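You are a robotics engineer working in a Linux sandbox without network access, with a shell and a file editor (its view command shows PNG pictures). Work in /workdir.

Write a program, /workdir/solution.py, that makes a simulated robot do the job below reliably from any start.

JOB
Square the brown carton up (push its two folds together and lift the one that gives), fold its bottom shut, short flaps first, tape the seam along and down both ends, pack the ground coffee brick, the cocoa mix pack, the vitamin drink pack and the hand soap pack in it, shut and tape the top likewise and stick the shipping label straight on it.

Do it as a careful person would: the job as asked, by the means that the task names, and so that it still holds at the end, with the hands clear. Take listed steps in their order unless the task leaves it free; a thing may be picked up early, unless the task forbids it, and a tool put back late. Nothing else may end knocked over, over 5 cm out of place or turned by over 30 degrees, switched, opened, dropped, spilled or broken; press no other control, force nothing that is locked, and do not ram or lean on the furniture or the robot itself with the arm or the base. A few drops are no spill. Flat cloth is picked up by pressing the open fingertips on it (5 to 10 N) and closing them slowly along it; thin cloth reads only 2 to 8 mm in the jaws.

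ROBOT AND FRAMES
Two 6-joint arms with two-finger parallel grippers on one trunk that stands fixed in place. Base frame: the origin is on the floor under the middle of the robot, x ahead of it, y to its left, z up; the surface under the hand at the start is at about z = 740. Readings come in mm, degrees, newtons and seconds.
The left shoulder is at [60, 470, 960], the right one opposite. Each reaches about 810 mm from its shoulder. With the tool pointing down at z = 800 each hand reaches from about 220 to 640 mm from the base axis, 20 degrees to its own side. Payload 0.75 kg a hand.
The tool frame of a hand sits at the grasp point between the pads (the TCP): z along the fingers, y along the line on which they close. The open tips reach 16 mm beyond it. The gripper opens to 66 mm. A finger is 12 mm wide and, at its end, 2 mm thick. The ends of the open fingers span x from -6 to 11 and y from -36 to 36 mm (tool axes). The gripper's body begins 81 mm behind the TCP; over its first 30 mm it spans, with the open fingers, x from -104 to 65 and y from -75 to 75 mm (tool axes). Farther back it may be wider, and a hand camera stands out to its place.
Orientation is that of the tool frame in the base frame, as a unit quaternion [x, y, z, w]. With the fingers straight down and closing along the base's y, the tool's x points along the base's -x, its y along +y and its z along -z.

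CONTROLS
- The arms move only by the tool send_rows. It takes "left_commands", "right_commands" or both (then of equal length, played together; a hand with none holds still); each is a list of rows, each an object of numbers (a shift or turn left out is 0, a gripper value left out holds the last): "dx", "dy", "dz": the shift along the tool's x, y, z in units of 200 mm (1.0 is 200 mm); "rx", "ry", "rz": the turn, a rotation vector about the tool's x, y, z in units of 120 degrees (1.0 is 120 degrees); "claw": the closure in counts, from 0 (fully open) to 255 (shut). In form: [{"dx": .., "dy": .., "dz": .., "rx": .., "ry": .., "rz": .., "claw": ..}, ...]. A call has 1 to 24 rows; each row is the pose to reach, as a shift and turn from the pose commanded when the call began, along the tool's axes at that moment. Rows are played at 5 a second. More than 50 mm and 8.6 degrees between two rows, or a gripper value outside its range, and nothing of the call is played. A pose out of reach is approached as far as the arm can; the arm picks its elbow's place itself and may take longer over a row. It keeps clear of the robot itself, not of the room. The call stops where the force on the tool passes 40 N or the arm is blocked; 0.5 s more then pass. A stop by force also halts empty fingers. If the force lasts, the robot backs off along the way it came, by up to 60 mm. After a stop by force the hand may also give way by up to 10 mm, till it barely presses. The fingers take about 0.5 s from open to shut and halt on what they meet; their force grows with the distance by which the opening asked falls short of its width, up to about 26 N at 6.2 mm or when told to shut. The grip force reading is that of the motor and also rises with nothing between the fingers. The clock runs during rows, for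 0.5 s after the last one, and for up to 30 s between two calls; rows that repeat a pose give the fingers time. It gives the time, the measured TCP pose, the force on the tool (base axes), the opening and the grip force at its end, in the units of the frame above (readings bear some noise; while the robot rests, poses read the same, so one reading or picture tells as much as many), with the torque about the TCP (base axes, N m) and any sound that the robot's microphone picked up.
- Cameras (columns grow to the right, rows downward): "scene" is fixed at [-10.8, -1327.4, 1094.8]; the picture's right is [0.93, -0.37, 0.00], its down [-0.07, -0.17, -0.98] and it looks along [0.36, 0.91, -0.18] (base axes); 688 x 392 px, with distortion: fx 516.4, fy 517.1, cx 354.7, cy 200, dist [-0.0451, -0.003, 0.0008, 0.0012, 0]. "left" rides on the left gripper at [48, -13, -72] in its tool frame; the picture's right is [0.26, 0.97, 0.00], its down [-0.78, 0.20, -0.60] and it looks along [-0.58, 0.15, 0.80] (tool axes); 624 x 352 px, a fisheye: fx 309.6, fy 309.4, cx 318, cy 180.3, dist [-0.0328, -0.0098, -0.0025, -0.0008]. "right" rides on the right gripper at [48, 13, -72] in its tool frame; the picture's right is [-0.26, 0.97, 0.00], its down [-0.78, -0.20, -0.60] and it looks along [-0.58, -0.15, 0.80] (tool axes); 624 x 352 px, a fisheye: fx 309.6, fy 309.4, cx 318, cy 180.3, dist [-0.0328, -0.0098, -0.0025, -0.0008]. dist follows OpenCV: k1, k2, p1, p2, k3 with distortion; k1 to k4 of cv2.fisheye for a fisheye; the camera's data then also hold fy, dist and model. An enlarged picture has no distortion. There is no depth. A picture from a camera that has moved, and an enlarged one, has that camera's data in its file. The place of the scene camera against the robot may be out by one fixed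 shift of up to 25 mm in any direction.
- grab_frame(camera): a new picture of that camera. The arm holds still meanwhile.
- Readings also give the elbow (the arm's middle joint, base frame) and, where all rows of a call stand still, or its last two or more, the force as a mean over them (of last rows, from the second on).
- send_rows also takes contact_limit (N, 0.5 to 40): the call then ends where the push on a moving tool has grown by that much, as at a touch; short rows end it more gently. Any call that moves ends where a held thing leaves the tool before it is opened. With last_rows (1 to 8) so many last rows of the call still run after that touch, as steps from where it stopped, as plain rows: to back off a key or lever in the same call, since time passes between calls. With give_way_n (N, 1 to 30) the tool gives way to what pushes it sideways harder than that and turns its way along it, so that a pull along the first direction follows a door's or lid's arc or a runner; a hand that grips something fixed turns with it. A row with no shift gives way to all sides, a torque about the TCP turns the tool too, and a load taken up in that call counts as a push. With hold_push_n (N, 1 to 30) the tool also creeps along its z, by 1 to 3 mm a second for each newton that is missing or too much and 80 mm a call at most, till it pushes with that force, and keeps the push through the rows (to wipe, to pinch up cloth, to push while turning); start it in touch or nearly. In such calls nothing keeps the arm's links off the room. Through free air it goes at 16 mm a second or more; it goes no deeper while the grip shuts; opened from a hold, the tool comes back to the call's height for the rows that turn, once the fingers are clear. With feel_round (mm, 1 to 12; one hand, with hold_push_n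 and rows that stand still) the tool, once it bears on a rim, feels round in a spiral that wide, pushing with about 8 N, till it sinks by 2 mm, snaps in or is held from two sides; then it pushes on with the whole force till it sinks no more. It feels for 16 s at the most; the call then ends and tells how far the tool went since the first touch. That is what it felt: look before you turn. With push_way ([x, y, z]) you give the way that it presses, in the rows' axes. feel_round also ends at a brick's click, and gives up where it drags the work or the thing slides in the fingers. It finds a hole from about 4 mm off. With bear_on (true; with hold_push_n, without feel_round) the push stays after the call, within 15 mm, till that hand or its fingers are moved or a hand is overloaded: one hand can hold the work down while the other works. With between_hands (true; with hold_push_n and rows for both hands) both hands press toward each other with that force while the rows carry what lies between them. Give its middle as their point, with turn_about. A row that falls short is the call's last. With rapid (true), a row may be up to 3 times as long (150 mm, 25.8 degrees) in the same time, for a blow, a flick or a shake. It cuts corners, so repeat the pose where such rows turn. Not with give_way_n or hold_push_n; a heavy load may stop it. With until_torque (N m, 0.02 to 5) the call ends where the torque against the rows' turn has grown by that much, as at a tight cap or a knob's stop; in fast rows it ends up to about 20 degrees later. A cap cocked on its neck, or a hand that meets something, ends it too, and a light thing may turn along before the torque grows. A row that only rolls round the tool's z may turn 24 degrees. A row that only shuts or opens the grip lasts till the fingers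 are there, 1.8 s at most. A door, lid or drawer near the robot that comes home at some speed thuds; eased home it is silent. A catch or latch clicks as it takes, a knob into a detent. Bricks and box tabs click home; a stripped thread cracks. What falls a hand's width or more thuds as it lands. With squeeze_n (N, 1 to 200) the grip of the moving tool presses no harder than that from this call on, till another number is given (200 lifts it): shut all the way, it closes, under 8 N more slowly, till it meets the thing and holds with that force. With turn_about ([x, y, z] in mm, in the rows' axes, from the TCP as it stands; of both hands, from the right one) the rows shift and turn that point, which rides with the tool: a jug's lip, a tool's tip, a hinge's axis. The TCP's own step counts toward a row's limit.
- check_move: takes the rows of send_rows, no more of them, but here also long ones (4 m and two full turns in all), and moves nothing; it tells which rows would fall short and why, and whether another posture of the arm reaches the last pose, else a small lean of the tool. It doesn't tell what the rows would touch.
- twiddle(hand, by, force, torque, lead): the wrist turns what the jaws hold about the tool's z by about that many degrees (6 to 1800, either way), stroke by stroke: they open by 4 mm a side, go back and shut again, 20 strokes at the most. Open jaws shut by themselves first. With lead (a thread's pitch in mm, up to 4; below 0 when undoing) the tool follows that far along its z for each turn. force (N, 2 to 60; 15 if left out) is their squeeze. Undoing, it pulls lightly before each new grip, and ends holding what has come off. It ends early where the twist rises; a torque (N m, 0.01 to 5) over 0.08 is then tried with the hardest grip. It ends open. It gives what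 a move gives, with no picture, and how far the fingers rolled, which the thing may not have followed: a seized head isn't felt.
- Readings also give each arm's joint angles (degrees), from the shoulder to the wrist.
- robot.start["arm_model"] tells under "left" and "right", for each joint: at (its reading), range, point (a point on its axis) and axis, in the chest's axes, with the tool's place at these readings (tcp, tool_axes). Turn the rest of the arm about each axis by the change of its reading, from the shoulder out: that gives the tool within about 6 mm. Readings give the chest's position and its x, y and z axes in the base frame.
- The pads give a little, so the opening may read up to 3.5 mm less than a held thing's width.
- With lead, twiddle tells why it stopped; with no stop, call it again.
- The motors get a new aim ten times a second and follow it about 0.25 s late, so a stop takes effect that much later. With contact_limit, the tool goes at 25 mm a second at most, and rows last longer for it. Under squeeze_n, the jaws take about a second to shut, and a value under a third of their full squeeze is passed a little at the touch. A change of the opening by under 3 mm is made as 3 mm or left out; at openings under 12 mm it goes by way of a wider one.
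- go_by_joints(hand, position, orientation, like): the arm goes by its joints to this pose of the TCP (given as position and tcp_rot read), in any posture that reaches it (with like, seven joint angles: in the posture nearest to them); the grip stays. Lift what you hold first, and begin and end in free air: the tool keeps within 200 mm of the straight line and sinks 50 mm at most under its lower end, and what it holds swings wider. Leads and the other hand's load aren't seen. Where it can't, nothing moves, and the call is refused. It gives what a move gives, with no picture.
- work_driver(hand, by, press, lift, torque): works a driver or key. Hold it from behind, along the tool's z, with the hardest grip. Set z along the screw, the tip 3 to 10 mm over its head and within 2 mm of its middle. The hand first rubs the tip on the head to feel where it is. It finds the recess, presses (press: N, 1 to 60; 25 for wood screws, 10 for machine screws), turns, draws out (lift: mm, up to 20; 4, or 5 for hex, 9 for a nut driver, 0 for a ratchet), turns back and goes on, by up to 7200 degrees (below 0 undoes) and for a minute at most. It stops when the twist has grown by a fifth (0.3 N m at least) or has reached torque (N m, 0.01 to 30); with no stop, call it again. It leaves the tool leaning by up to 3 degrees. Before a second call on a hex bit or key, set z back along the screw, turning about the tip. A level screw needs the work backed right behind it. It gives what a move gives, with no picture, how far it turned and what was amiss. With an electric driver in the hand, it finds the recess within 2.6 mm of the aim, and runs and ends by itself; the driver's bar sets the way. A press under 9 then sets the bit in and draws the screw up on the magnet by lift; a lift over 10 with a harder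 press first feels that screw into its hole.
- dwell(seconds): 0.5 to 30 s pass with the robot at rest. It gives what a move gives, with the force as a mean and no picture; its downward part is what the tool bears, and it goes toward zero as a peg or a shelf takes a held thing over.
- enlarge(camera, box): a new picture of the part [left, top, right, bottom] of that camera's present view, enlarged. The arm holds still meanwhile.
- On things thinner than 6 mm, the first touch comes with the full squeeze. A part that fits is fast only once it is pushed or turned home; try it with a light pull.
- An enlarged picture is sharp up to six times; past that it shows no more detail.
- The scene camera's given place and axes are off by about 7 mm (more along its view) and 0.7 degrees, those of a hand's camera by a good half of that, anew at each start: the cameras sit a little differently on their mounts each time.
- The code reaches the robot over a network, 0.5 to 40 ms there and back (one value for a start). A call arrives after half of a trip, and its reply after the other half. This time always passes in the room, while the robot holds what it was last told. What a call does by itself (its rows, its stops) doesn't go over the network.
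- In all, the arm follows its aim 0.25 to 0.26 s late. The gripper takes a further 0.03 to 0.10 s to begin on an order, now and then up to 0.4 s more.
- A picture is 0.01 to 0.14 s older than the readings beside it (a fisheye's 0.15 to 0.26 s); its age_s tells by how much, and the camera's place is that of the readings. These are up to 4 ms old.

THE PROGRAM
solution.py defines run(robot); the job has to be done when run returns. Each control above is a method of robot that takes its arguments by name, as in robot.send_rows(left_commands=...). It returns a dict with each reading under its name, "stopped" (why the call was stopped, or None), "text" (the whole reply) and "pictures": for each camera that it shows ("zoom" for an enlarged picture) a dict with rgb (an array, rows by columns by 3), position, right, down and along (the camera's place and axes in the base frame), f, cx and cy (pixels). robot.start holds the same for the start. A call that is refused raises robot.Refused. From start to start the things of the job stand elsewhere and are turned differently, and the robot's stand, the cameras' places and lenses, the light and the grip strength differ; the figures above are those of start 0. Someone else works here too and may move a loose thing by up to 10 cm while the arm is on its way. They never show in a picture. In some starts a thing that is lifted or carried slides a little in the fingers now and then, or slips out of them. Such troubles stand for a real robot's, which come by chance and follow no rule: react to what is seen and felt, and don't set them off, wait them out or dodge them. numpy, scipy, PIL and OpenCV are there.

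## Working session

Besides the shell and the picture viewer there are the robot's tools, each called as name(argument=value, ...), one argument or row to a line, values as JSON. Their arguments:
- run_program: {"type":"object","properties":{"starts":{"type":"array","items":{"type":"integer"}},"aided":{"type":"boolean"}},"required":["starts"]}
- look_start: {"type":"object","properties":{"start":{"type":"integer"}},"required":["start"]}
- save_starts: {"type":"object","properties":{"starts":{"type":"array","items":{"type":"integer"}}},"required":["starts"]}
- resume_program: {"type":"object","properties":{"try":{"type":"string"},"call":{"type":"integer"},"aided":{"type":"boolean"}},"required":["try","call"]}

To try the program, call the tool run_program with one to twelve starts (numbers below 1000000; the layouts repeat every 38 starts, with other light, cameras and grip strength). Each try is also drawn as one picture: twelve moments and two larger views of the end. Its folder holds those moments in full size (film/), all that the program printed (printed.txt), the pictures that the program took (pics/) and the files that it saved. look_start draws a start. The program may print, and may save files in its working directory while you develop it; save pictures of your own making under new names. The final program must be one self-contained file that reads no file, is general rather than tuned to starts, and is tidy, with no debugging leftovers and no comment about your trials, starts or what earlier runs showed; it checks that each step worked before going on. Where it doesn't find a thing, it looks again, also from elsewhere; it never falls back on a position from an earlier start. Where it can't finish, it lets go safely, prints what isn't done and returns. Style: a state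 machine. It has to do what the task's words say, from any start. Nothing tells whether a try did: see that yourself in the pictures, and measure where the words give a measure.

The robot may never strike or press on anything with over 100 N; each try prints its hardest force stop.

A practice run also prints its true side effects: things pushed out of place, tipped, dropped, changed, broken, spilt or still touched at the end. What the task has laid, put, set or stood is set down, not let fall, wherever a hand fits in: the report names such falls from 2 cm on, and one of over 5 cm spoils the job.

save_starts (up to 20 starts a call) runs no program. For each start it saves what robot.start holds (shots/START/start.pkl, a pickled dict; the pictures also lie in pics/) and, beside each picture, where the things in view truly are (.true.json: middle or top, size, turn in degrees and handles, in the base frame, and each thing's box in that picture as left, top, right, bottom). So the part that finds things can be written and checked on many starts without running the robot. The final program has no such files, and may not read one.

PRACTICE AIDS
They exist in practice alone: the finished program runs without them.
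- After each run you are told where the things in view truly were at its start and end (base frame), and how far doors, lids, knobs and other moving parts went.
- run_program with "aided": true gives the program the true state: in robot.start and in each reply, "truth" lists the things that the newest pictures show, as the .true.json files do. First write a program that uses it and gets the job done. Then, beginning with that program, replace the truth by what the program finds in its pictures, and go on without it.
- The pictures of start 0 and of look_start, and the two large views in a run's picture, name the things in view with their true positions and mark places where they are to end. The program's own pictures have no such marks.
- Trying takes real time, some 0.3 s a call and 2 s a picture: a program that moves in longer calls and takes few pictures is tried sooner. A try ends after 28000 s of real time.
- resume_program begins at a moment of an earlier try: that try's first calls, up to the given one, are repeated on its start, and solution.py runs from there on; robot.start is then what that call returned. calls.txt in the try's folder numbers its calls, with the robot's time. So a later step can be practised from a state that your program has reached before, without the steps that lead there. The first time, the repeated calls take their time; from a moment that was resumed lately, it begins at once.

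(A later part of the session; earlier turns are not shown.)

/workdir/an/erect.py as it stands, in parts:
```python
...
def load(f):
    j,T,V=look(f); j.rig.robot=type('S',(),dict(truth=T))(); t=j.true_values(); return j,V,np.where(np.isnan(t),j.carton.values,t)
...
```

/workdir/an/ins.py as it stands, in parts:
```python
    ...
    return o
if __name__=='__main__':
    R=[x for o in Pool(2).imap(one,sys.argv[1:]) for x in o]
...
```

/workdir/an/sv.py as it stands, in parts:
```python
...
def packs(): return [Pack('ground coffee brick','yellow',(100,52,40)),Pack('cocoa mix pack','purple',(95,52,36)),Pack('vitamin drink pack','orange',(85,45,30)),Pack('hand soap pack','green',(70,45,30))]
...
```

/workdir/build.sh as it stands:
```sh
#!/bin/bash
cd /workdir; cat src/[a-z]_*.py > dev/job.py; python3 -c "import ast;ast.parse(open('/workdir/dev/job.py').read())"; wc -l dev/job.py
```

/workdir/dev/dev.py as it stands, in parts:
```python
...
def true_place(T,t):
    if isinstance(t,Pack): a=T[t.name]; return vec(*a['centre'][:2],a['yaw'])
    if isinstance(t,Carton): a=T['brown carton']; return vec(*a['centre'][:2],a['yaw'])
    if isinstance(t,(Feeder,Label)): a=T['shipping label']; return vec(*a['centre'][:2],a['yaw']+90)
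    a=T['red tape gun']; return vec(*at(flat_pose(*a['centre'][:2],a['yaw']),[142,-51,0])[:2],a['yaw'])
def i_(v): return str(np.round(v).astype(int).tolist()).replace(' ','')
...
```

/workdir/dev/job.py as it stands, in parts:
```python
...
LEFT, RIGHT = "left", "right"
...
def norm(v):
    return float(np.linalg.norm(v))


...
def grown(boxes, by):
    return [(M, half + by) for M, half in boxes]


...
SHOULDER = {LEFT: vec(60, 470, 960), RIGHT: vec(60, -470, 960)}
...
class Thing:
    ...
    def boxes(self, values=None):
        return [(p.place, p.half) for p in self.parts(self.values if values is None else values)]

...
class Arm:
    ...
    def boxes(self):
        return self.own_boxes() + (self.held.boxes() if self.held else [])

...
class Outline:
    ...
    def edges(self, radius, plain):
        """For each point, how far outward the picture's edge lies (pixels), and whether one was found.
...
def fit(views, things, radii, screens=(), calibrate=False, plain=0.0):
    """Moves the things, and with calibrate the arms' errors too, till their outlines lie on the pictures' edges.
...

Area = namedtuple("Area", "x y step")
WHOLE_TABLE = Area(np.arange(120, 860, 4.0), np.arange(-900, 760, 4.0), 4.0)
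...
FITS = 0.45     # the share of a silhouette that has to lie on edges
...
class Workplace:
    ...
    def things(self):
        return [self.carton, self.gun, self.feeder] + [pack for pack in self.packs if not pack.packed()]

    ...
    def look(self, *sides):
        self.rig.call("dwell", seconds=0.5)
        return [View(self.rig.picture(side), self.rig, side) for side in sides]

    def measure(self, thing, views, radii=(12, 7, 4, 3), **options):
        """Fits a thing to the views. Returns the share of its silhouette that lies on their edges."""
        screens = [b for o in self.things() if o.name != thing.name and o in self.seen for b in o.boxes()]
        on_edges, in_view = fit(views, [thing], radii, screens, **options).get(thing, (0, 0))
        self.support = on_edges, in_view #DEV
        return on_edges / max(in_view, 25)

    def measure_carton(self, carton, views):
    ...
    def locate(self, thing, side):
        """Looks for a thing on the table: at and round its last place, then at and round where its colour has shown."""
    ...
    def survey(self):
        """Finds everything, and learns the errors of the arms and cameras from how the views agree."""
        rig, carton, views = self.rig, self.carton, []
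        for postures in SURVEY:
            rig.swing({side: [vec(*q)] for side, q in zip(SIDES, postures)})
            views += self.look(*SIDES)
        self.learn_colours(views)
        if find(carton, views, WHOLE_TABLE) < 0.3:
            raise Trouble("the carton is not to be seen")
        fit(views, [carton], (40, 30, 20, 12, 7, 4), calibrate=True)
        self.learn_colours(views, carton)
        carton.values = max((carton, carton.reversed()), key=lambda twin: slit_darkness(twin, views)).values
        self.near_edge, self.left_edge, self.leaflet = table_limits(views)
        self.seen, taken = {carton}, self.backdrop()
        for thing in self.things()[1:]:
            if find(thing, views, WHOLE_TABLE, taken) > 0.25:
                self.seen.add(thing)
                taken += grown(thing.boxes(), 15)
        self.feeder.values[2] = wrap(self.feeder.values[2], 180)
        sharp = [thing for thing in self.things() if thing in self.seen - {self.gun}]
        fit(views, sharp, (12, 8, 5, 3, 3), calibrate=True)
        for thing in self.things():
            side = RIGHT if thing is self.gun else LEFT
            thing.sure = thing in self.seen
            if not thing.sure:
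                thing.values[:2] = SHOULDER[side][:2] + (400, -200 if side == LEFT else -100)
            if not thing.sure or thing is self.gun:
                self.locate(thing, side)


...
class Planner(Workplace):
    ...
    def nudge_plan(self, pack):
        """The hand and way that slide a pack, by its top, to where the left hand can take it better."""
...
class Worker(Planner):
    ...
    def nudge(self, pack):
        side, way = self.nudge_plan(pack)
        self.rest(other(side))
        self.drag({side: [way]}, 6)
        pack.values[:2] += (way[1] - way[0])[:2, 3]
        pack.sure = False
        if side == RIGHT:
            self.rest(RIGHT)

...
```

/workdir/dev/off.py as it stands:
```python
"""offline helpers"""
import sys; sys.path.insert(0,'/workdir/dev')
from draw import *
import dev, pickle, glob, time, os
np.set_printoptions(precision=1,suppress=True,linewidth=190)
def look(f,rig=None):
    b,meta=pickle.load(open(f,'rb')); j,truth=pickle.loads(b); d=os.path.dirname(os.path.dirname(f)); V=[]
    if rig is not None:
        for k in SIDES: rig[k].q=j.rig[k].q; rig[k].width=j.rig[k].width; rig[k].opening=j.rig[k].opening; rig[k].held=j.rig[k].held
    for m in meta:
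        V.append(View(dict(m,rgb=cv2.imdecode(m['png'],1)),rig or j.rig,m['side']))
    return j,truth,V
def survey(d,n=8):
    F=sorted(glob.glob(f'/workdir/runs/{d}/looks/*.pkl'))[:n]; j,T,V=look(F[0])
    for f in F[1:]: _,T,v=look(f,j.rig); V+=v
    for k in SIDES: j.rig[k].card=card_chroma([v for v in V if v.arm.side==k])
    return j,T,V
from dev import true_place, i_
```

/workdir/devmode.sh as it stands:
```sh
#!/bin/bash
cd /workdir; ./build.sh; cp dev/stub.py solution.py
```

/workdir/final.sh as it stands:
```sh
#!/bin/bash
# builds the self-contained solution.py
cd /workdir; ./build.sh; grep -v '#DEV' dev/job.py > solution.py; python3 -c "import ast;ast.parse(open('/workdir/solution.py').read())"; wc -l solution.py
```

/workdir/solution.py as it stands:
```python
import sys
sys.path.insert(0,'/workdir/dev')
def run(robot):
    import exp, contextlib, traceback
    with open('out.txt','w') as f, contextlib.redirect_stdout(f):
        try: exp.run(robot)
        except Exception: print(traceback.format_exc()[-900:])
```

run_program(
  starts=[131,135],
  aided=true,
)

```text
start 131: the program ran to its end; ended at 1059 s after 614 calls; force stops 0; side effects: none; picture: runs/142_start131/film.png
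truly, at the start (base frame, mm): brown carton middle [404.0, -144.0, 742.0], turned -105.0 degrees; ground coffee brick middle [481.0, 189.0, 760.0], turned -108.0 degrees; brown carton inside top [361.0, -133.0, 818.0], turned -105.0 degrees; cocoa mix pack middle [291.0, 173.0, 758.0], turned 89.0 degrees; vitamin drink pack middle [412.0, 71.0, 755.0], turned 70.0 degrees; hand soap pack middle [387.0, 225.0, 755.0], turned -101.0 degrees; shipping label middle [611.0, 62.0, 815.0], turned -56.0 degrees; brown carton left wall middle [413.0, -110.0, 748.0], turned to 2.0 degrees (shut 90.0, open 0.0); brown carton left bottom flap middle [331.0, -89.0, 748.0], turned to 0.0 degrees (shut 90.0, open 0.0); brown carton front bottom flap middle [318.0, -122.0, 742.0], turned to 0.0 degrees (shut 90.0, open 0.0); brown carton back wall middle [366.0, -289.0, 751.0], turned to 178.0 degrees (shut 90.0, open 0.0); brown carton left top flap middle [495.0, -132.0, 748.0], turned to 0.0 degrees (shut 90.0, open 0.0); brown carton front top flap middle [490.0, -167.0, 742.0], turned to 0.0 degrees (shut 90.0, open 0.0); brown carton back bottom flap middle [280.0, -266.0, 751.0], turned to 0.0 degrees (shut 90.0, open 0.0); brown carton back top flap middle [452.0, -312.0, 751.0], turned to 0.0 degrees (shut 90.0, open 0.0); brown carton right bottom flap middle [275.0, -301.0, 744.0], turned to -0.0 degrees (shut 90.0, open 0.0)
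truly, at the end (base frame, mm): brown carton middle [385.0, 128.0, 792.0], turned -26.0 degrees; ground coffee brick middle [385.0, 3.0, 767.0], turned 155.0 degrees; cocoa mix pack middle [323.0, 113.0, 765.0], turned 156.0 degrees; vitamin drink pack middle [421.0, 161.0, 755.0], turned 65.0 degrees; hand soap pack middle [497.0, 358.0, 755.0], turned -121.0 degrees; shipping label middle [611.0, 62.0, 815.0], turned -56.0 degrees; brown carton front top flap middle [394.0, 147.0, 875.0], turned to -33.1 degrees (shut 90.0, open 0.0); red tape gun middle [506.0, -555.0, 769.0], turned 21.0 degrees; brown carton left top flap middle [254.0, 106.0, 877.0], turned to -0.0 degrees (shut 90.0, open 0.0); brown carton back top flap middle [315.0, -32.0, 875.0], turned to -32.9 degrees (shut 90.0, open 0.0); brown carton right top flap middle [456.0, 10.0, 877.0], turned to 0.0 degrees (shut 90.0, open 0.0); brown carton left wall middle [254.0, 106.0, 792.0], turned to 87.4 degrees (shut 90.0, open 0.0); brown carton front bottom flap middle [368.0, 94.0, 742.0], turned to 90.2 degrees (shut 90.0, open 0.0)
truly, parts that move: brown carton left wall turns from 90 (shut) to 0 (open) degrees: 2 at the start, 2 to 135 on the way, 87.4 at the end; brown carton left bottom flap turns from 90 (shut) to 0 (open) degrees: 0 at the start, 0 to 133.8 on the way, 89.8 at the end; brown carton front bottom flap turns from 90 (shut) to 0 (open) degrees: 0 at the start, -53.9 to 90.3 on the way, 90.2 at the end; brown carton back wall turns from 90 (shut) to 0 (open) degrees: 178 at the start, 45 to 178 on the way, 92.6 at the end; brown carton left top flap turns from 90 (shut) to 0 (open) degrees: 0 at the start, 0 to 0 on the way, -0 at the end; brown carton front top flap turns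 from 90 (shut) to 0 (open) degrees: 0 at the start, -68 to 1.4 on the way, -33.1 at the end; brown carton back bottom flap turns from 90 (shut) to 0 (open) degrees: 0 at the start, -53.9 to 90.7 on the way, 90 at the end; brown carton back top flap turns from 90 (shut) to 0 (open) degrees: 0 at the start, -67.9 to 4.9 on the way, -32.9 at the end

start 135: the program ran to its end; ended at 1398 s after 793 calls; force stops 0; side effects: none; picture: runs/142_start135/film.png
truly, at the start (base frame, mm): brown carton middle [420.0, -178.0, 742.0], turned -55.0 degrees; ground coffee brick middle [317.0, 117.0, 760.0], turned -121.0 degrees; brown carton inside top [383.0, -203.0, 818.0], turned -55.0 degrees; cocoa mix pack middle [399.0, 275.0, 758.0], turned 168.0 degrees; vitamin drink pack middle [472.0, 69.0, 755.0], turned -112.0 degrees; hand soap pack middle [539.0, 180.0, 755.0], turned -125.0 degrees; shipping label middle [588.0, -37.0, 815.0], turned -81.0 degrees; brown carton front bottom flap middle [347.0, -228.0, 742.0], turned to 0.0 degrees (shut 90.0, open 0.0); brown carton left bottom flap middle [330.0, -197.0, 748.0], turned to 0.0 degrees (shut 90.0, open 0.0); brown carton left wall middle [400.0, -149.0, 748.0], turned to 2.0 degrees (shut 90.0, open 0.0); brown carton back bottom flap middle [432.0, -352.0, 751.0], turned to 0.0 degrees (shut 90.0, open 0.0); brown carton back wall middle [505.0, -301.0, 751.0], turned to 178.0 degrees (shut 90.0, open 0.0); brown carton left top flap middle [470.0, -101.0, 748.0], turned to 0.0 degrees (shut 90.0, open 0.0); brown carton front top flap middle [493.0, -127.0, 742.0], turned to 0.0 degrees (shut 90.0, open 0.0); brown carton right bottom flap middle [455.0, -378.0, 744.0],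 turned to -0.0 degrees (shut 90.0, open 0.0); brown carton right wall middle [525.0, -330.0, 744.0], turned to 2.0 degrees (shut 90.0, open 0.0)
truly, at the end (base frame, mm): brown carton middle [395.0, -126.0, 792.0], turned -30.0 degrees; brown carton inside top [357.0, -193.0, 748.0], turned -30.0 degrees; shipping label middle [375.0, -159.0, 845.0], turned -119.0 degrees; brown carton right top flap middle [423.0, -232.0, 839.0], turned to 90.0 degrees (shut 90.0, open 0.0); brown carton back top flap middle [343.0, -229.0, 843.0], turned to 89.9 degrees (shut 90.0, open 0.0); brown carton right wall middle [457.0, -250.0, 792.0], turned to 87.6 degrees (shut 90.0, open 0.0); brown carton back wall middle [325.0, -263.0, 792.0], turned to 92.4 degrees (shut 90.0, open 0.0); brown carton front top flap middle [376.0, -159.0, 843.0], turned to 90.3 degrees (shut 90.0, open 0.0); red tape gun middle [491.0, -532.0, 769.0], turned 3.0 degrees; brown carton left top flap middle [296.0, -157.0, 839.0], turned to 90.0 degrees (shut 90.0, open 0.0); brown carton back bottom flap middle [343.0, -229.0, 742.0], turned to 90.0 degrees (shut 90.0, open 0.0); brown carton front bottom flap middle [376.0, -159.0, 742.0], turned to 90.0 degrees (shut 90.0, open 0.0); brown carton left wall middle [262.0, -139.0, 792.0], turned to 87.6 degrees (shut 90.0, open 0.0)
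truly, parts that move: brown carton front bottom flap turns from 90 (shut) to 0 (open) degrees: 0 at the start, -45.1 to 90.3 on the way, 90 at the end; brown carton left bottom flap turns from 90 (shut) to 0 (open) degrees: 0 at the start, 0 to 133 on the way, 89.7 at the end; brown carton left wall turns from 90 (shut) to 0 (open) degrees: 2 at the start, 2 to 135 on the way, 87.6 at the end; brown carton back bottom flap turns from 90 (shut) to 0 (open) degrees: 0 at the start, -45.3 to 90.7 on the way, 90 at the end; brown carton back wall turns from 90 (shut) to 0 (open) degrees: 178 at the start, 45 to 178 on the way, 92.4 at the end; brown carton left top flap turns from 90 (shut) to 0 (open) degrees: 0 at the start, 0 to 132.3 on the way, 90 at the end; brown carton front top flap turns from 90 (shut) to 0 (open) degrees: 0 at the start, -67.4 to 90.3 on the way, 90.3 at the end; brown carton right bottom flap turns from 90 (shut) to 0 (open) degrees: -0 at the start, -0 to 137.7 on the way, 89.7 at the end
```

```bash
cd /workdir && cut -c1-190 runs/142_start131/out.txt | grep -v inside | tail -50; tail -4 runs/142_start135/out.txt; cat src/g_plan.py
```

```text
   gains [39 37 36]
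   gains [ 2  1 11 25 34 39 43 46 46 47 44 42]
   gains [47 43 39 35 36 38 42 47 50 55 53 55]
421 t=740 TURN_OVER
436 t=786 CHECK_TURN
  443 insp 0.77 uprig [366,-67,-12,92,-3,0,1,-1] err [-3,2,0,0,-3,0,1,-2] 
443 t=799 SPREAD_FLAPS
  449 insp 0.76 uprig [365,-66,-12,92,-3,1,2,-1] err [-4,3,0,-1,-3,1,2,-2] 
465 t=846 CHECK_PACKS
  471 insp 0.73 uprig [351,58,-25,93,-3,-1,-32,-36] err [-3,0,1,0,-3,-1,1,-3] 
475 t=858 FETCH_PACK
  478 see ground 60/61 [538,269,-120] by [-1,-1,0] err[-4,1,0]
484 t=869 STOW_PACK
  490 insp 0.76 uprig [351,58,-25,93,-3,-1,-31,-36] err [-3,0,1,0,-3,-1,2,-3] 
  496 see ground 43/50 [0,0,-2,0,0,0] by [0,0,-2,0,0,0] err[-3,0,-1]
   lag stow [ 2.  2. -1.]
502 t=910 CHECK_PACKS
  508 insp 0.77 uprig [350,58,-25,93,-3,-1,-28,-36] err [-4,1,1,0,-3,-1,5,-3] 
512 t=923 FETCH_PACK
  515 see cocoa  47/52 [386,392,-180] by [-1,0,0] err[-5,2,0]
519 t=932 STOW_PACK
  525 insp 0.77 uprig [351,58,-25,93,-3,-1,-31,-36] err [-3,1,1,0,-3,-1,2,-3] 
  532 see cocoa  41/42 [0,0,-1,1,-2,0] by [0,0,-1,1,-2,0] err[-4,0,-1]
   lag stow [-1. -0.  2.]
538 t=963 CHECK_PACKS
  544 insp 0.81 uprig [351,58,-25,93,-3,-2,-31,-36] err [-3,1,1,0,-3,-2,2,-3] 
548 t=976 FETCH_PACK
FETCH_PACK: no hand can get at the vitamin drink pack
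548 t=976 RECOVER
554 t=983 CHECK_PACKS
  560 insp 0.79 uprig [352,59,-25,93,-3,-2,-31,-36] err [-3,1,1,0,-3,-2,2,-3] 
564 t=996 FETCH_PACK
FETCH_PACK: no hand can get at the vitamin drink pack
564 t=996 RECOVER
570 t=1003 CHECK_PACKS
  576 insp 0.79 uprig [351,58,-25,93,-3,-1,-31,-36] err [-3,1,1,0,-3,-1,2,-3] 
580 t=1016 FETCH_PACK
FETCH_PACK: no hand can get at the vitamin drink pack
580 t=1016 RECOVER
586 t=1022 CHECK_PACKS
  592 insp 0.72 uprig [352,58,-25,93,-3,-1,-31,-36] err [-3,1,1,0,-3,-1,2,-3] 
596 t=1036 FETCH_PACK
FETCH_PACK: no hand can get at the vitamin drink pack
596 t=1036 RECOVER
602 t=1042 CHECK_PACKS
  608 insp 0.72 uprig [351,58,-26,93,-2,-2,-30,-36] err [-3,1,0,0,-2,-2,3,-3] 
612 t=1055 FETCH_PACK
FETCH_PACK: no hand can get at the vitamin drink pack
612 t=1055 GIVE_UP
Not done: packing the vitamin drink pack, packing the hand soap pack, taping the top, sticking the label on
770 t=1364 PRESS_LABEL
  789 insp 0.77 uprig [357,-196,-30,92,90,90,90,90] err [-3,-2,0,0,0,0,0,0] 
  792 see shippi 36/49 [372,-161,-30] by [-4,2,0] err[-3,-2,-1]
The job is done.


# ---------------------------------------------------------------------------------------------
# Where on the table each piece of work is done
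# ---------------------------------------------------------------------------------------------

def squaring_ways(carton):
    return [(LEFT, fixed_fold_stop(carton, wall)) for wall in (2, 83)] + \
           [(RIGHT, rising_fold_push(carton, wall)) for wall in (2, 60, 100, 135)]


def closing_ways(carton):
    ways = [(side, long_flap_pinch(carton, side, angle)) for side in SIDES for angle in (0, -75)]
    ways += [(RIGHT, backed(short_flap_pinch(carton, flap, 0), 45)) for flap in (Carton.FAR, Carton.NEAR)]
    ways += [(side, long_flap_push(carton, side, 90)) for side in SIDES]
    ways += [(LEFT, short_flaps_hold(carton)[0]), (LEFT, seam_span(carton, 3)), (LEFT, side_hold(carton, 3))]
    return ways + [(RIGHT, gun_at(carton, *place) @ GUN_GRIP) for place in ((165, 5, 85), TAPE_WAY[-1])]


def footprint(carton, margin=0):
    """A box round a lying carton's outline or a standing carton's walls."""
    x = (-110, 260) if carton.lies() else span(228)
    y = span(254 if carton.lies() else 158)
    return box(carton.frame(), (x[0] - margin, x[1] + margin), (y[0] - margin, y[1] + margin), (0, 60))


class Planner(Workplace):
    """Chooses the spots for the work, and where the packs wait meanwhile."""

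    def __init__(self, robot):
        super().__init__(robot)
        self.squaring_spot = self.closing_spot = self.packing_spot = self.gun_place = None

    def fixtures(self):
        return FURNITURE[1:] + self.leaflet + self.feeder.boxes() + self.gun.boxes()

    def awkwardness(self, ways, shapes, room=30):
        """By how many mm the hands have to stretch, and they or the carton's shapes come too near to the fixtures."""
        fixtures, hand = self.fixtures(), skin(hand_boxes(np.eye(4), SHUT), 45)
        stretch = sum(np.interp(reach(side, M), (545, 572, 700), (0, 27, 900)) for side, M in ways)
        cramp = sum(np.interp(clearance(at(M, hand), fixtures, 20), (-30, 8, 20), (500, 24, 0)) for _, M in ways)
        crowding = sum(max(0, room - clearance(skin([shape], 30), fixtures, room)) for shape in shapes)
        return stretch + cramp + 3 * crowding

    def overhang(self, carton, margin):
        return max(0, self.near_edge + margin - skin([footprint(carton)], 500)[:, 0].min())

    def choose_spots(self):
        def best(cost, preferred, xs, ys, yaws):
            return min((vec(*spot) for spot in itertools.product(range(*xs, 15), range(*ys, 15), yaws)),
                       key=lambda spot: cost(spot) + 0.15 * norm((spot - preferred) * (1, 1, 3)))

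        def for_squaring(spot):
            carton = self.carton.moved(spot, "flat")
            leaning = box(carton.frame(), (-190, -110), span(254), (45, 110))
            return self.awkwardness(squaring_ways(carton), [footprint(carton), leaning]) + self.overhang(carton, -50)

        def for_closing(spot):
            tall, low = (self.carton.moved(spot, stance, 90, [0] * 4) for stance in ("upturned", "upright"))
            roller = box(low.frame(), (110, 160), span(60), (30, 100))
            clamps = [(side, half_turn_way(tall, side)[i]) for side in SIDES for i in (2, -3)]
            return self.awkwardness(closing_ways(tall) + closing_ways(low) + clamps, [footprint(low), roller]) / 2 + \
                3 * self.overhang(low, -28) + 2 * max(0, PLATFORM[0] + 75 - at(low.frame(), -114 * X)[0])

        def for_packing(spot):
            carton = self.carton.moved(spot, "upright", 90, [0] * 4)
            ways = [(LEFT, M) for pack in self.packs for M in packing_way(carton, pack, pack_grip(pack, 0, 18, 0))[::3]]
            ways += [(side, long_flap_pinch(carton, side, -75)) for side in SIDES]
            return self.awkwardness(ways, [footprint(carton)]) / 2 + 3 * self.overhang(carton, -25) + \
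                max(0, spot[1] + 380 - self.left_edge)

        self.packing_spot = best(for_packing, (335, 0, -20), (305, 410), (-30, 90), (-40, -25, -10))
        self.squaring_spot = best(for_squaring, (370, -125, -90), (305, 410), (-170, -90), (-100, -90, -80))
        self.closing_spot = best(for_closing, (375, -65, -18), (330, 410), (-140, -40), (-32, -25, -18, -11))

    def landing(self):
        """The tube as it is to stand after its quarter turn: near the closing spot, with room for slanting walls."""
        def cost(carton):
            ways = [(side, long_flap_pinch(carton, side)) for side in SIDES]
            return self.awkwardness(ways, carton.boxes()[2::3], 40) + 3 * self.overhang(carton, -30) + \
                0.2 * norm(carton.values[:3] - self.closing_spot)

        steps = itertools.product((-30, -15, 0, 15), (-30, -15, 0), (0, 10, 20))
        return min((self.carton.moved(self.closing_spot + step, "upturned", 75, [0] * 4) for step in steps), key=cost)

    def turning_spot(self):
        """Where the carton is rolled over: near where it stands, with room round it."""
        def cost(carton):
            clamps = [(side, half_turn_way(carton, side)[i]) for side in SIDES for i in (2, -3)]
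            return self.awkwardness(clamps, [footprint(carton)], 35) + 3 * self.overhang(carton, -15) + \
                0.2 * norm(carton.values[:3] - self.carton.values[:3])

        steps = itertools.product((-45, -30, -15, 0, 15), (-30, -15, 0, 15, 30), [0])
        return min((self.carton.moved(self.carton.values[:3] + step) for step in steps), key=cost).values[:3]

    def slide_plan(self):
        """The flat carton's stages: as it lies, shifted to where there is room, turned there, at the squaring spot."""
        carton, goal, fixtures = self.carton, self.carton.moved(self.squaring_spot), self.fixtures()[1:]
        here, yaw = carton.middle(), carton.values[2]
        outline = skin([box(np.eye(4), (-110, 260), span(254), (5, 5))], 25)
        outline = outline[(np.abs(outline[:, :2] - (75, 0)) > (180, 120)).any(1)]

        def room(*stages):
            points = np.concatenate([at(M, outline) for M in dense([stage.frame() for stage in stages], 40, 8)])
            return clearance(points, fixtures, 24)

        turn = wrap(goal.values[2] - yaw)
        if abs(turn) < 4 or abs(turn) < 10 and room(carton.centred(goal.middle(), yaw)) > min(room(goal), 24) - 8:
            turn, goal = 0, carton.centred(goal.middle(), yaw)

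        def plan(middle):
            return [carton, carton.centred(middle, yaw), carton.centred(middle, yaw + turn), goal]

        def cost(middle):
            stages = plan(middle)
            turning = [carton.centred(middle, yaw + angle) for angle in np.linspace(0, turn, 2 + int(abs(turn) / 25))]
            presses = [(side, top_press(side, at(stage.frame(), point), 32)) for stage in turning[::len(turning) - 1]
                       for side, point in turning_points(stages[1], stages[2]).items()]
            lacks = (min(room(carton), 24) - room(*stages[:2]), 24 - room(*turning),
                     min(room(goal), 24) - room(*stages[2:]))
            effort = self.awkwardness(presses, []) / 2 + 12 * (norm(middle - here) > 1) if turn else 0
            return 4 * np.maximum(lacks, 0).sum() + effort + \
                0.05 * norm(middle - goal.middle()) + max(0, self.near_edge + 80 - middle[0])

        middles = [vec(x, y, TABLE) for x in range(290, 450, 20) for y in range(-330, -140, 20)]
        return plan(min([here, goal.middle()] + middles, key=cost))

    def work_zones(self):
        """Boxes in which no pack may lie."""
        stages = [stage.frame() for stage in self.slide_plan()]
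        zones = [footprint(self.carton.moved((*M[:2, 3], yaw_of(M))), 22) for M in dense(stages, 50, 15)[1:]]
        M = flat_pose(*self.squaring_spot)
        zones += [box(M, (-185, -110), span(290), (0, 60)), box(M, (-300, -110), span(110), (0, 60))]
        zones += [box(flat_pose(*self.closing_spot), span(110), (0, 255), (0, 60))]
        return zones + [footprint(self.carton.moved(spot, "upright"), 75)
                        for spot in (self.closing_spot, self.packing_spot)]

    def gaps(self, pack, spots, *groups):
        """How far the pack would lie, at each spot, from each group of boxes and from the table's edges."""
        outline = skin(pack.boxes(vec(0, 0, 0)), 35)
        outline = outline[outline[:, 2] == outline[:, 2].max()]
        turned = {yaw: outline @ rot(Z, yaw).T for yaw in set(spots[:, 2])}
        points = np.array([turned[yaw] + (x, y, 0) for x, y, yaw in spots])
        edges = np.minimum(points[..., 0].min(1) - self.near_edge, self.left_edge - points[..., 1].max(1))
        return [np.min([distances(points, *b).min(1) for b in boxes], 0) for boxes in groups] + [edges]

    def neighbours(self, pack):
        return [b for thing in self.packs + [self.carton] if thing is not pack for b in thing.boxes()]

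    def spot_costs(self, pack, spots):
        """How bad the spots are for a pack that the left hand is to take later."""
        neighbours, fixtures, edges = self.gaps(pack, spots, self.neighbours(pack), self.fixtures())
        stretch = np.linalg.norm(spots[:, :2] - SHOULDER[LEFT][:2], axis=1)
        lacks = np.array([22 - edges, 26 - neighbours, 60 - fixtures, stretch - 520, 260 - stretch])
        return np.where((edges > 2) & (neighbours > 10), (4, 3, 2, 1, 1) @ np.maximum(lacks, 0), math.inf)

    def parking_places(self, pack):
        """Places (x, y, yaw) outside of the work zones, the best first."""
        spots = np.array(list(itertools.product(np.arange(self.near_edge + 35, 690, 15.0),
                                                np.arange(60, self.left_edge - 30, 15.0), range(0, 180, 30))))
        room = self.gaps(pack, spots, self.work_zones())[0]
        costs = self.spot_costs(pack, spots) - 0.3 * np.minimum(room, 110) + 20 * np.maximum(-room, 0)
        return [spots[i] for i in np.argsort(costs)[:25] if costs[i] < math.inf]

    def pose_cost(self, side, M, opening, *ignored):
        """How awkward it is for a hand to come down to this pose; infinite where it cannot."""
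        found = self.rig[side].posture_for([backed(M, 50), M]) if reach(side, M) < 585 else None
        if not found:
            return math.inf
        hand, obstacles = skin(hand_boxes(np.eye(4), opening), 12), self.obstacles(*ignored)[1:]
        room = min(clearance(at(backed(M, back), hand), obstacles, 25) + back / 10 for back in (0, 25, 50))
        return found[0] + 4 * (25 - room) if room > 2 else math.inf

    def grip_cost(self, pack, spot, grip):
        return self.pose_cost(LEFT, pack.frame(spot) @ grip, pack.opening, pack)

    def next_to_park(self, waiting):
        """The pack, grip and place for the handiest move out of the work zones; None if there is none."""
        takes = [(self.grip_cost(pack, pack.values, grip) + abs(lean) + abs(offset), pack, grip)
                 for pack in waiting for flip in (0, 180) for lean in (0, 18, -18, 30, -35) for offset in (0, 14, -14)
                 for grip in [pack_grip(pack, flip, lean, offset)]]
        places = {}
        for cost, pack, grip in sorted(takes, key=lambda take: take[0])[:12]:
            if cost < math.inf:
                if pack not in places:
                    places[pack] = self.parking_places(pack)
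                puts = [(self.grip_cost(pack, spot, grip) + 4 * rank, spot)
                        for rank, place in enumerate(places[pack]) for spot in (place, place + (0, 0, 180))]
                cost, spot = min(puts, key=lambda put: put[0], default=(math.inf, None))
                if cost < math.inf:
                    return pack, grip, spot
        return None

    def packing_grip(self, pack):
        """The handiest grip on a pack of those with which the hand fits into the carton; None if there is none."""
        takes = [(self.grip_cost(pack, pack.values, grip) + 10 * rank, grip)
                 for rank, (lean, offset) in enumerate(((15, -4), (22, 4), (6, -16), (-3, -26)))
                 for grip in (pack_grip(pack, flip, lean, offset) for flip in (0, 180))]
        cost, grip = min(takes, key=lambda take: take[0])
        return grip if cost < math.inf else None

    def gun_grip(self, place):
        """The grip on the gun at a place. Where the wrist would come near its limit, the jaws are set askew."""
        def cost(twist):
            M = place @ askew(twist)
            found = self.rig[RIGHT].posture_for([backed(M, 50), M, reachable(RIGHT, shift(M, Gun.hover * Z))])
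            return found[0] + 7 * abs(twist) if found else math.inf

        def askew(twist):
            return about(GUN_GRIP, GUN_GRIP[:3, 3], Z, twist)

        return askew(min((0, 8, -8, 16, -16), key=cost))

    def carrying_grip(self):
        """A grip by which the fallen gun can be taken as it lies, and put down at its place."""
        takes = []
        for rank, (facing, lean) in enumerate(((1, 30), (1, 12), (-1, 0), (1, -5), (-1, -12))):
            grip = pose(GUN_GRIP[:3, 3], leant(-X, lean, facing * X))
            costs = [self.pose_cost(RIGHT, M @ grip, Gun.opening, self.gun) for M in (self.gun.frame(), self.gun_place)]
            takes.append((sum(costs) + 60 * rank, grip))
        cost, grip = min(takes, key=lambda take: take[0])
        if cost == math.inf:
            raise NoWay("the tape gun cannot be taken as it lies")
        return grip

    def nudge_plan(self, pack):
        """The hand and way that slide a pack, by its top, to where the left hand can take it better."""
        steps = np.array([length * rot(Z, angle)[:, 0] for angle in range(0, 360, 20) for length in (45, 80, 115, 150)])
        costs = self.spot_costs(pack, pack.values + steps) + 0.2 * np.linalg.norm(steps, axis=1)
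        for share in (0.25, 0.5, 0.75):
            room = self.gaps(pack, pack.values + share * steps, self.neighbours(pack) + self.fixtures())[0]
            costs[room < 6] = math.inf
        for i in np.argsort(costs)[:12]:
            point, options = at(pack.frame(), pack.size[2] * Z) - 8 * unit(steps[i]), []
            for side, lean, azimuth in itertools.product(SIDES, (15, 35), (0, -50, 50, -100, 100)):
                M = top_press(side, point, lean, azimuth)
                way = [M, shift(M, steps[i])]
                options.append((sum(self.pose_cost(side, M, SHUT, pack) for M in way), side, way))
            cost, side, way = min(options, key=lambda option: option[0])
            if cost + costs[i] < math.inf:
                return side, way
        raise Trouble(f"no hand can get at the {pack.name}")

    def peeling_grip(self):
        """The grip on the label with which the left hand can both peel it off and stick it on."""
        def cost(twist):
            ways = peeling_way(self.feeder, label_grip(twist)), sticking_way(self.carton, label_grip(twist))
            return sum((self.rig[LEFT].posture_for(way) or [1e4])[0] for way in ways) + 3 * abs(twist)

        return label_grip(min((0, -12, -24, -36, 12), key=cost))

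    def labelling_spot(self):
        """The nearest spot for the shut carton at which it is out of the left hand's way to the label."""
        here, grip = self.carton.values[:3], self.peeling_grip()
        hand = np.concatenate([at(M, skin(hand_boxes(np.eye(4), 40), 25)) for M in peeling_way(self.feeder, grip)[:3]])

        def cost(step):
            carton = self.carton.moved(here + step)
            walls = box(carton.frame(), span(228), span(158), (0, 106))
            ways = [(LEFT, M) for M in sticking_way(carton, grip)[::4]]
            return self.awkwardness(ways, [walls], 20) + 3 * self.overhang(carton, -25) + \
                6 * (22 - clearance(hand, [walls], 22)) + 0.1 * norm(step) + 25 * step.any()

        return here + min((vec(x, y, 0) for x in range(-45, 46, 15) for y in range(-195, 46, 15)), key=cost)
```

```bash
cd /workdir && cut -c1-170 runs/142_start131/out.txt | sed -n 1,42p; grep -n "vitami" runs/142_start131/out.txt | cut -c1-150; cat > /tmp/f3.py <<'E'
import sys; sys.path.insert(0,'/workdir/dev')
from off import *
last=None
for f in sorted(glob.glob('runs/142_start131/ck/*')):
    j,T=pickle.load(open(f,'rb')); t=T.get('vitamin drink pack'); p=j.packs[2]
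    cur=(t and (i_(t['centre']),t['yaw']),i_(p.values),p.sure,p.moves)
    if cur!=last: print(f.split('/')[-1],cur)
    last=cur
print(j.packing_spot,j.closing_spot,j.squaring_spot,j.near_edge,j.left_edge,j.feeder.values)
E
python3 /tmp/f3.py
```

```text
0 t=0 LOOK_ROUND
  39 see tape g 56/67 [657,-548,22] by [0,2,2] err[-2,6,1]
  39 see tape g 28/35 [624,-486,23] by [-16,-1,3] err[-35,68,2]
  42 see tape g 44/50 [657,-547,22] by [2,0,2] err[-3,7,1]
  42 see tape g BAD 3/32 [659,-497,14] by [6,-21,-6] err[-1,57,-7]
  45 see tape g 12/23 [613,-469,28] by [1,-28,-2] err[-47,85,7]
  45 see tape g 19/23 [209,-679,-162] by [-4,23,-7] err[-451,-126,-3]
  51 see tape g 36/40 [658,-550,21] by [2,-2,1] err[-2,4,0]
52 t=109 MAKE_ROOM
  55 see ground BAD 0/57 [478,191,72] by [0,0,0] err[-23,59,1]
55 t=115 MAKE_ROOM
  58 see ground 32/35 [498,133,71] by [4,-5,-4] err[-3,1,0]
  61 see hand s 34/43 [383,225,79] by [0,-1,0] err[-4,0,0]
  69 see hand s 35/37 [-2,0,0,0,0,0] by [-2,0,0,0,0,0] err[-4,1,0]
75 t=140 MAKE_ROOM
  78 see hand s 39/46 [494,359,60] by [0,-1,0] err[-3,1,1]
  81 see cocoa  53/54 [288,175,89] by [1,1,-1] err[-3,2,0]
  89 see cocoa  45/46 [-1,0,0,0,-1,1] by [-1,0,0,0,-1,1] err[-5,1,-1]
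95 t=168 MAKE_ROOM
  98 see cocoa  44/44 [387,392,-180] by [0,0,0] err[-4,2,0]
  101 see ground 50/50 [498,133,72] by [0,0,0] err[-3,1,1]
  112 see ground 39/39 [0,0,-2,-1,0,0] by [0,0,-2,-1,0,0] err[-4,2,0]
117 t=200 MAKE_ROOM
  120 see ground 56/58 [539,271,-120] by [-1,-1,0] err[-3,3,0]
121 t=207 SLIDE_CARTON
  127 see carton 36/79 [400,-142,-105,2,0,0,0,0] by [14,24,-5,0,0,0,0,0] err[-4,2,0]
135 t=235 SLIDE_CARTON
  138 see carton 68/70 [393,-138,-97,2,0,0,0,0] by [3,0,-2,0,0,0,0,0] err[-1,2,-1]
146 t=249 SLIDE_CARTON
  158 see carton BAD 6/79 [313,-181,-67,2,0,0,0,0] by [7,-1,3,0,0,0,0,0] err[-61,-50,27]
  164 see carton 108/116 [372,-130,-94,2,0,0,0,0] by [-3,2,-4,0,0,0,0,0] err[-2,1,0]
164 t=284 SQUARE_UP
194 t=335 CHECK_SQUARE
  200 insp 0.71 tube [364,-146,-93,82,0,0,0,0] err [-6,-11,1,4,0,0,0,0] 
200 t=343 STAND_UP
212 t=374 CHECK_SQUARE
  218 insp 0.78 uptur [372,-64,-17,77,-3,-2,-1,2] err [-3,1,1,0,-3,-2,-1,1] 
218 t=380 SPREAD_FLAPS
  224 insp 0.74 uptur [372,-64,-18,77,-1,0,0,0] err [-3,1,0,0,-1,0,0,-1] 
237 t=410 FOLD_SHORT_FLAPS
  243 insp 0.81 uptur [374,-62,-17,89,-1,0,-35,-36] err [-3,0,0,0,-1,0,-3,-3] 
250 t=432 FOLD_SHORT_FLAPS
122:FETCH_PACK: no hand can get at the vitamin drink pack
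129:FETCH_PACK: no hand can get at the vitamin drink pack
136:FETCH_PACK: no hand can get at the vitamin drink pack
143:FETCH_PACK: no hand can get at the vitamin drink pack
150:FETCH_PACK: no hand can get at the vitamin drink pack
152:Not done: packing the vitamin drink pack, packing the hand soap pack, taping the top, sticking the label on
0000_LOOK_ROUND_t0.pkl (('[412,71,755]', 70.0), '[0,0,0]', False, 0)
0052_MAKE_ROOM_t109.pkl (('[412,71,755]', 70.0), '[626,-531,131]', True, 0)
0194_CHECK_SQUARE_t335.pkl (('[412,92,755]', 70.0), '[626,-531,131]', True, 0)
0436_CHECK_TURN_t786.pkl (('[414,98,755]', 72.0), '[626,-531,131]', True, 0)
0465_CHECK_PACKS_t846.pkl (('[421,161,755]', 65.0), '[626,-531,131]', True, 0)
[350.  60. -25.] [375. -65. -18.] [ 365. -125.  -90.] 232.0 452.0 [607.1  63.   34.3]
```

```bash
cd /workdir && cat > an/sv3.py <<'E'
import sys,re; sys.path.insert(0,'/workdir/dev')
from off import *
import job
from multiprocessing import Pool
def one(r):
    F=sorted(glob.glob(f'runs/{r}/looks/*.pkl'))[:8]
    if int(F[0][-8:-4])>20: return r,None
    j,T,V=look(F[0]); T=dict(T); j.__class__=Job; it=iter(F); log={}; loc=[]
    j.rig.swing=lambda *a,**k:None
    def lk(*s):
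        _,t,v=look(next(it),j.rig); T.update(t); return v
    j.look=lk; j.locate=lambda th,side: loc.append(th.name[:5])
    f0,fit0=job.find,job.fit; sup={}
    def f(th,*a,**k): log[th.name]=f0(th,*a,**k); return log[th.name]
    def ft(*a,**k): s=fit0(*a,**k); sup.update(s); return s
    job.find,job.fit=f,ft
    try: j.survey()
    finally: job.find,job.fit=f0,fit0
    o=''
    for th in j.things()[1:]:
        try: e=norm((th.values[:3]-true_place(T,th))[:2])
        except KeyError: e=-1
        a,b=sup.get(th,(0,0)); o+=f' {th.name[:3]} {log[th.name]:.2f} {a/max(b,25):.2f}'+(f' E{e:.0f}' if e>(40 if th is j.gun else 14) else '')+' |'
    return r,o+str(loc[1:] or '')
if __name__=='__main__':
    for r,o in Pool(2).imap(one,sys.argv[1:]):
        if o: print(r.replace('_start','/'),o,flush=True)
E
time timeout 500 python3 an/sv3.py 142_start131 141_start131 140_start131 $(cd runs; ls -d 137_* 130_* 132_* 134_*)
```

```text
142/131  tap 0.50 0.00 | lab 0.71 0.51 | gro 0.67 0.87 | coc 0.66 0.86 | vit 0.39 0.11 E639 | han 0.80 0.97 |
141/131  tap 0.49 0.00 | lab 0.72 0.52 | gro 0.69 0.92 | coc 0.66 0.87 | vit 0.39 0.67 | han 0.81 0.96 |
140/131  tap 0.50 0.00 | lab 0.73 0.53 | gro 0.70 0.91 | coc 0.65 0.87 | vit 0.39 0.68 | han 0.80 0.98 |
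130/83  tap 0.55 0.00 | lab 0.76 0.78 | gro 0.78 0.96 | coc 0.79 0.92 | vit 0.60 0.89 | han 0.80 0.92 |
130/84  tap 0.52 0.00 | lab 0.78 0.72 | gro 0.75 0.93 | coc 0.70 0.90 | vit 0.77 0.91 | han 0.78 0.95 |
130/85  tap 0.53 0.00 | lab 0.79 0.69 | gro 0.76 0.96 | coc 0.78 0.90 | vit 0.69 0.85 | han 0.61 0.94 |
130/86  tap 0.52 0.00 | lab 0.79 0.72 | gro 0.75 0.90 | coc 0.75 0.86 | vit 0.63 0.98 | han 0.72 0.91 |
130/87  tap 0.54 0.00 | lab 0.65 0.63 | gro 0.71 0.94 | coc 0.63 0.99 | vit 0.65 0.87 | han 0.63 0.87 |
130/88  tap 0.52 0.00 | lab 0.74 0.78 | gro 0.67 0.94 | coc 0.77 0.92 | vit 0.52 0.86 | han 0.62 0.99 |
130/89  tap 0.68 0.00 | lab 0.91 0.76 | gro 0.70 0.93 | coc 0.75 0.95 | vit 0.47 0.81 | han 0.61 0.93 |
130/90  tap 0.52 0.00 | lab 0.86 0.79 | gro 0.74 0.93 | coc 0.83 0.91 | vit 0.50 0.60 | han 0.76 0.91 |
132/114  tap 0.51 0.00 | lab 0.81 0.82 | gro 0.72 0.90 | coc 0.76 0.91 | vit 0.54 0.92 | han 0.79 0.91 |
132/115  tap 0.60 0.00 | lab 0.75 0.65 | gro 0.50 0.75 | coc 0.65 0.93 | vit 0.50 0.77 | han 0.69 0.81 |
132/116  tap 0.45 0.00 E82 | lab 0.78 0.69 | gro 0.74 0.93 | coc 0.74 0.83 | vit 0.59 0.91 | han 0.79 0.90 |
132/91  tap 0.59 0.00 | lab 0.80 0.76 | gro 0.74 0.95 | coc 0.82 0.90 | vit 0.48 0.89 | han 0.77 0.87 |
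132/92  tap 0.57 0.00 | lab 0.75 0.65 | gro 0.70 0.94 | coc 0.52 0.95 | vit 0.63 0.90 | han 0.77 0.89 |
132/93  tap 0.61 0.00 | lab 0.81 0.74 | gro 0.73 0.92 | coc 0.64 0.88 | vit 0.68 0.90 | han 0.81 0.96 |
132/94  tap 0.50 0.00 | lab 0.76 0.73 | gro 0.72 0.91 | coc 0.73 0.92 | vit 0.56 0.85 | han 0.80 0.84 |
132/95  tap 0.50 0.00 | lab 0.71 0.78 | gro 0.67 0.94 | coc 0.75 0.76 | vit 0.75 0.86 | han 0.67 0.96 |
134/20  tap 0.57 0.00 | lab 0.80 0.80 | gro 0.79 0.98 | coc 0.72 0.93 | vit 0.38 0.79 | han 0.82 0.96 |
134/21  tap 0.59 0.00 | lab 0.83 0.78 | gro 0.77 0.88 | coc 0.79 0.93 | vit 0.51 0.90 | han 0.81 0.90 |
134/22  tap 0.67 0.00 | lab 0.69 0.75 | gro 0.64 0.91 | coc 0.79 0.90 | vit 0.71 0.93 | han 0.79 0.96 |
134/23  tap 0.51 0.00 | lab 0.77 0.73 | gro 0.75 0.88 | coc 0.72 0.95 | vit 0.66 0.89 | han 0.78 0.93 |
134/24  tap 0.53 0.00 E50 | lab 0.78 0.81 | gro 0.74 0.97 | coc 0.76 0.85 | vit 0.55 0.90 | han 0.78 0.95 |
134/25  tap 0.56 0.00 | lab 0.74 0.68 | gro 0.78 0.99 | coc 0.70 0.92 | vit 0.79 0.94 | han 0.71 0.88 |
134/26  tap 0.50 0.00 | lab 0.71 0.81 | gro 0.69 0.92 | coc 0.70 0.93 | vit 0.59 0.67 | han 0.75 0.87 |
134/27  tap 0.52 0.00 | lab 0.76 0.73 | gro 0.72 0.90 | coc 0.72 0.89 | vit 0.72 0.93 | han 0.70 0.97 |
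137/117  tap 0.50 0.00 E49 | lab 0.75 0.67 | gro 0.76 0.97 | coc 0.68 0.88 | vit 0.66 0.93 | han 0.84 0.90 |
137/118  tap 0.60 0.00 | lab 0.76 0.66 | gro 0.72 0.95 | coc 0.64 0.97 | vit 0.76 0.94 | han 0.77 0.95 |
137/119  tap 0.53 0.00 | lab 0.82 0.81 | gro 0.76 0.94 | coc 0.68 0.95 | vit 0.42 0.60 | han 0.75 0.90 |
137/120  tap 0.62 0.00 | lab 0.81 0.76 | gro 0.74 0.87 | coc 0.79 0.87 | vit 0.61 0.97 | han 0.76 0.95 |
137/121  tap 0.56 0.00 | lab 0.74 0.77 | gro 0.76 0.94 | coc 0.76 0.99 | vit 0.49 0.81 | han 0.80 0.91 |
137/122  tap 0.54 0.00 | lab 0.79 0.73 | gro 0.76 0.87 | coc 0.71 0.85 | vit 0.81 0.92 | han 0.79 0.93 |
137/123  tap 0.50 0.00 | lab 0.80 0.72 | gro 0.73 0.93 | coc 0.80 0.82 | vit 0.62 0.91 | han 0.71 0.93 |
137/124  tap 0.53 0.00 | lab 0.80 0.74 | gro 0.75 0.87 | coc 0.76 0.86 | vit 0.64 0.98 | han 0.72 0.91 |
real	5m50.678s
user	11m16.731s
sys	0m4.571s
```

```bash
cd /workdir && python3 - <<'E'
import sys
sys.path.insert(0,'an'); from sub import *
sub('f','''                taken += grown(thing.boxes(), 15)
''','''                taken += grown(thing.boxes(), 60 if thing is self.gun else 15)
''')
cut('f','''        fit(views, sharp, (12, 8, 5, 3, 3), calibrate=True)''',None,'''        support = fit(views, sharp, (12, 8, 5, 3, 3), calibrate=True)
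        for thing in self.things()[1:]:
            side = RIGHT if thing is self.gun else LEFT
            thing.sure = share_on_edges(support, thing) > FITS
            if thing not in self.seen or norm(thing.values[:2] - SHOULDER[side][:2]) > 850:
                thing.values[:2] = SHOULDER[side][:2] + (400, -200 if side == LEFT else -100)
            if not thing.sure:
                self.locate(thing, side)
''')
sub('f','''        on_edges, in_view = fit(views, [thing], radii, screens, **options).get(thing, (0, 0))
        self.support = on_edges, in_view #DEV
        return on_edges / max(in_view, 25)
''','''        support = fit(views, [thing], radii, screens, **options)
        self.support = tuple(support.get(thing, (0, 0))) #DEV
        return share_on_edges(support, thing)
''')
sub('d','''Area = namedtuple(''','''def share_on_edges(support, thing):
    """How much of a thing's silhouette a fit has put on edges. A few points in view do not count as all of it."""
    on_edges, in_view = support.get(thing, (0, 0))
    return on_edges / max(in_view, 25)


Area = namedtuple(''')
sub('h','''        side, way = self.nudge_plan(pack)
''','''        pack.sure = False
        side, way = self.nudge_plan(pack)
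''')
sub('h','''        pack.values[:2] += (way[1] - way[0])[:2, 3]
        pack.sure = False
''','''        pack.values[:2] += (way[1] - way[0])[:2, 3]
''')
E
./devmode.sh; grep -n "\.sure" src/*.py | cut -c1-140; tail -12 src/f_job.py; timeout 200 python3 an/sv3.py 142_start131 134_start20 137_start119 132_start116; sed -e 's/60 if thing is self.gun else 15/15/' -i dev/job.py; timeout 100 python3 an/sv3.py 142_start131; ./devmode.sh
```

```text
3022 dev/job.py
src/b_things.py:32:        self.sure = False   # whether it lies where its values say
src/f_job.py:117:                        thing.values, thing.stance, thing.sure = twin.values, twin.stance, True
src/f_job.py:184:        for pack in (pack for pack in self.packs if not pack.sure):
src/f_job.py:222:            thing.sure = share_on_edges(support, thing) > FITS
src/f_job.py:225:            if not thing.sure:
src/h_skills.py:47:        pack.sure = False
src/h_skills.py:59:        thing.sure = False
src/i_job.py:69:        if self.passes and not (self.gun.sure and self.gun_in_place()):
src/i_job.py:121:            if not pack.sure:
src/i_job.py:292:        if not pack.sure:
                self.seen.add(thing)
                taken += grown(thing.boxes(), 60 if thing is self.gun else 15)
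        self.feeder.values[2] = wrap(self.feeder.values[2], 180)
        sharp = [thing for thing in self.things() if thing in self.seen - {self.gun}]
        support = fit(views, sharp, (12, 8, 5, 3, 3), calibrate=True)
        for thing in self.things()[1:]:
            side = RIGHT if thing is self.gun else LEFT
            thing.sure = share_on_edges(support, thing) > FITS
            if thing not in self.seen or norm(thing.values[:2] - SHOULDER[side][:2]) > 850:
                thing.values[:2] = SHOULDER[side][:2] + (400, -200 if side == LEFT else -100)
            if not thing.sure:
                self.locate(thing, side)
142/131  tap 0.50 0.00 | lab 0.71 0.51 | gro 0.67 0.86 | coc 0.66 0.86 | vit 0.39 0.63 | han 0.80 0.97 |
134/20  tap 0.57 0.00 | lab 0.80 0.80 | gro 0.79 0.98 | coc 0.72 0.93 | vit 0.38 0.79 | han 0.82 0.96 |
137/119  tap 0.53 0.00 | lab 0.82 0.81 | gro 0.76 0.94 | coc 0.68 0.95 | vit 0.42 0.60 | han 0.75 0.90 |
132/116  tap 0.45 0.00 E82 | lab 0.78 0.69 | gro 0.74 0.93 | coc 0.74 0.83 | vit 0.59 0.91 | han 0.79 0.90 |
142/131  tap 0.50 0.00 | lab 0.71 0.51 | gro 0.67 0.87 | coc 0.66 0.86 | vit 0.39 0.11 E205 | han 0.80 0.97 |['vitam']
3022 dev/job.py
```

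```bash
cd /workdir && cp -r src old/src_1820 && ./final.sh && python3 an/lint.py && awk 'length>120' solution.py; grep -n -E "DEV|open\(|pickle|truth" solution.py; cp solution.py old/final_1820.py
```

```text
3022 dev/job.py
3009 solution.py
undefined []
unused names []
unused defs ['__getitem__']
unused attrs set()
parts {'values'}
guises {'unlikely'}
2305:    def push_open(self, first):
2809:        self.push_open(wall)
```

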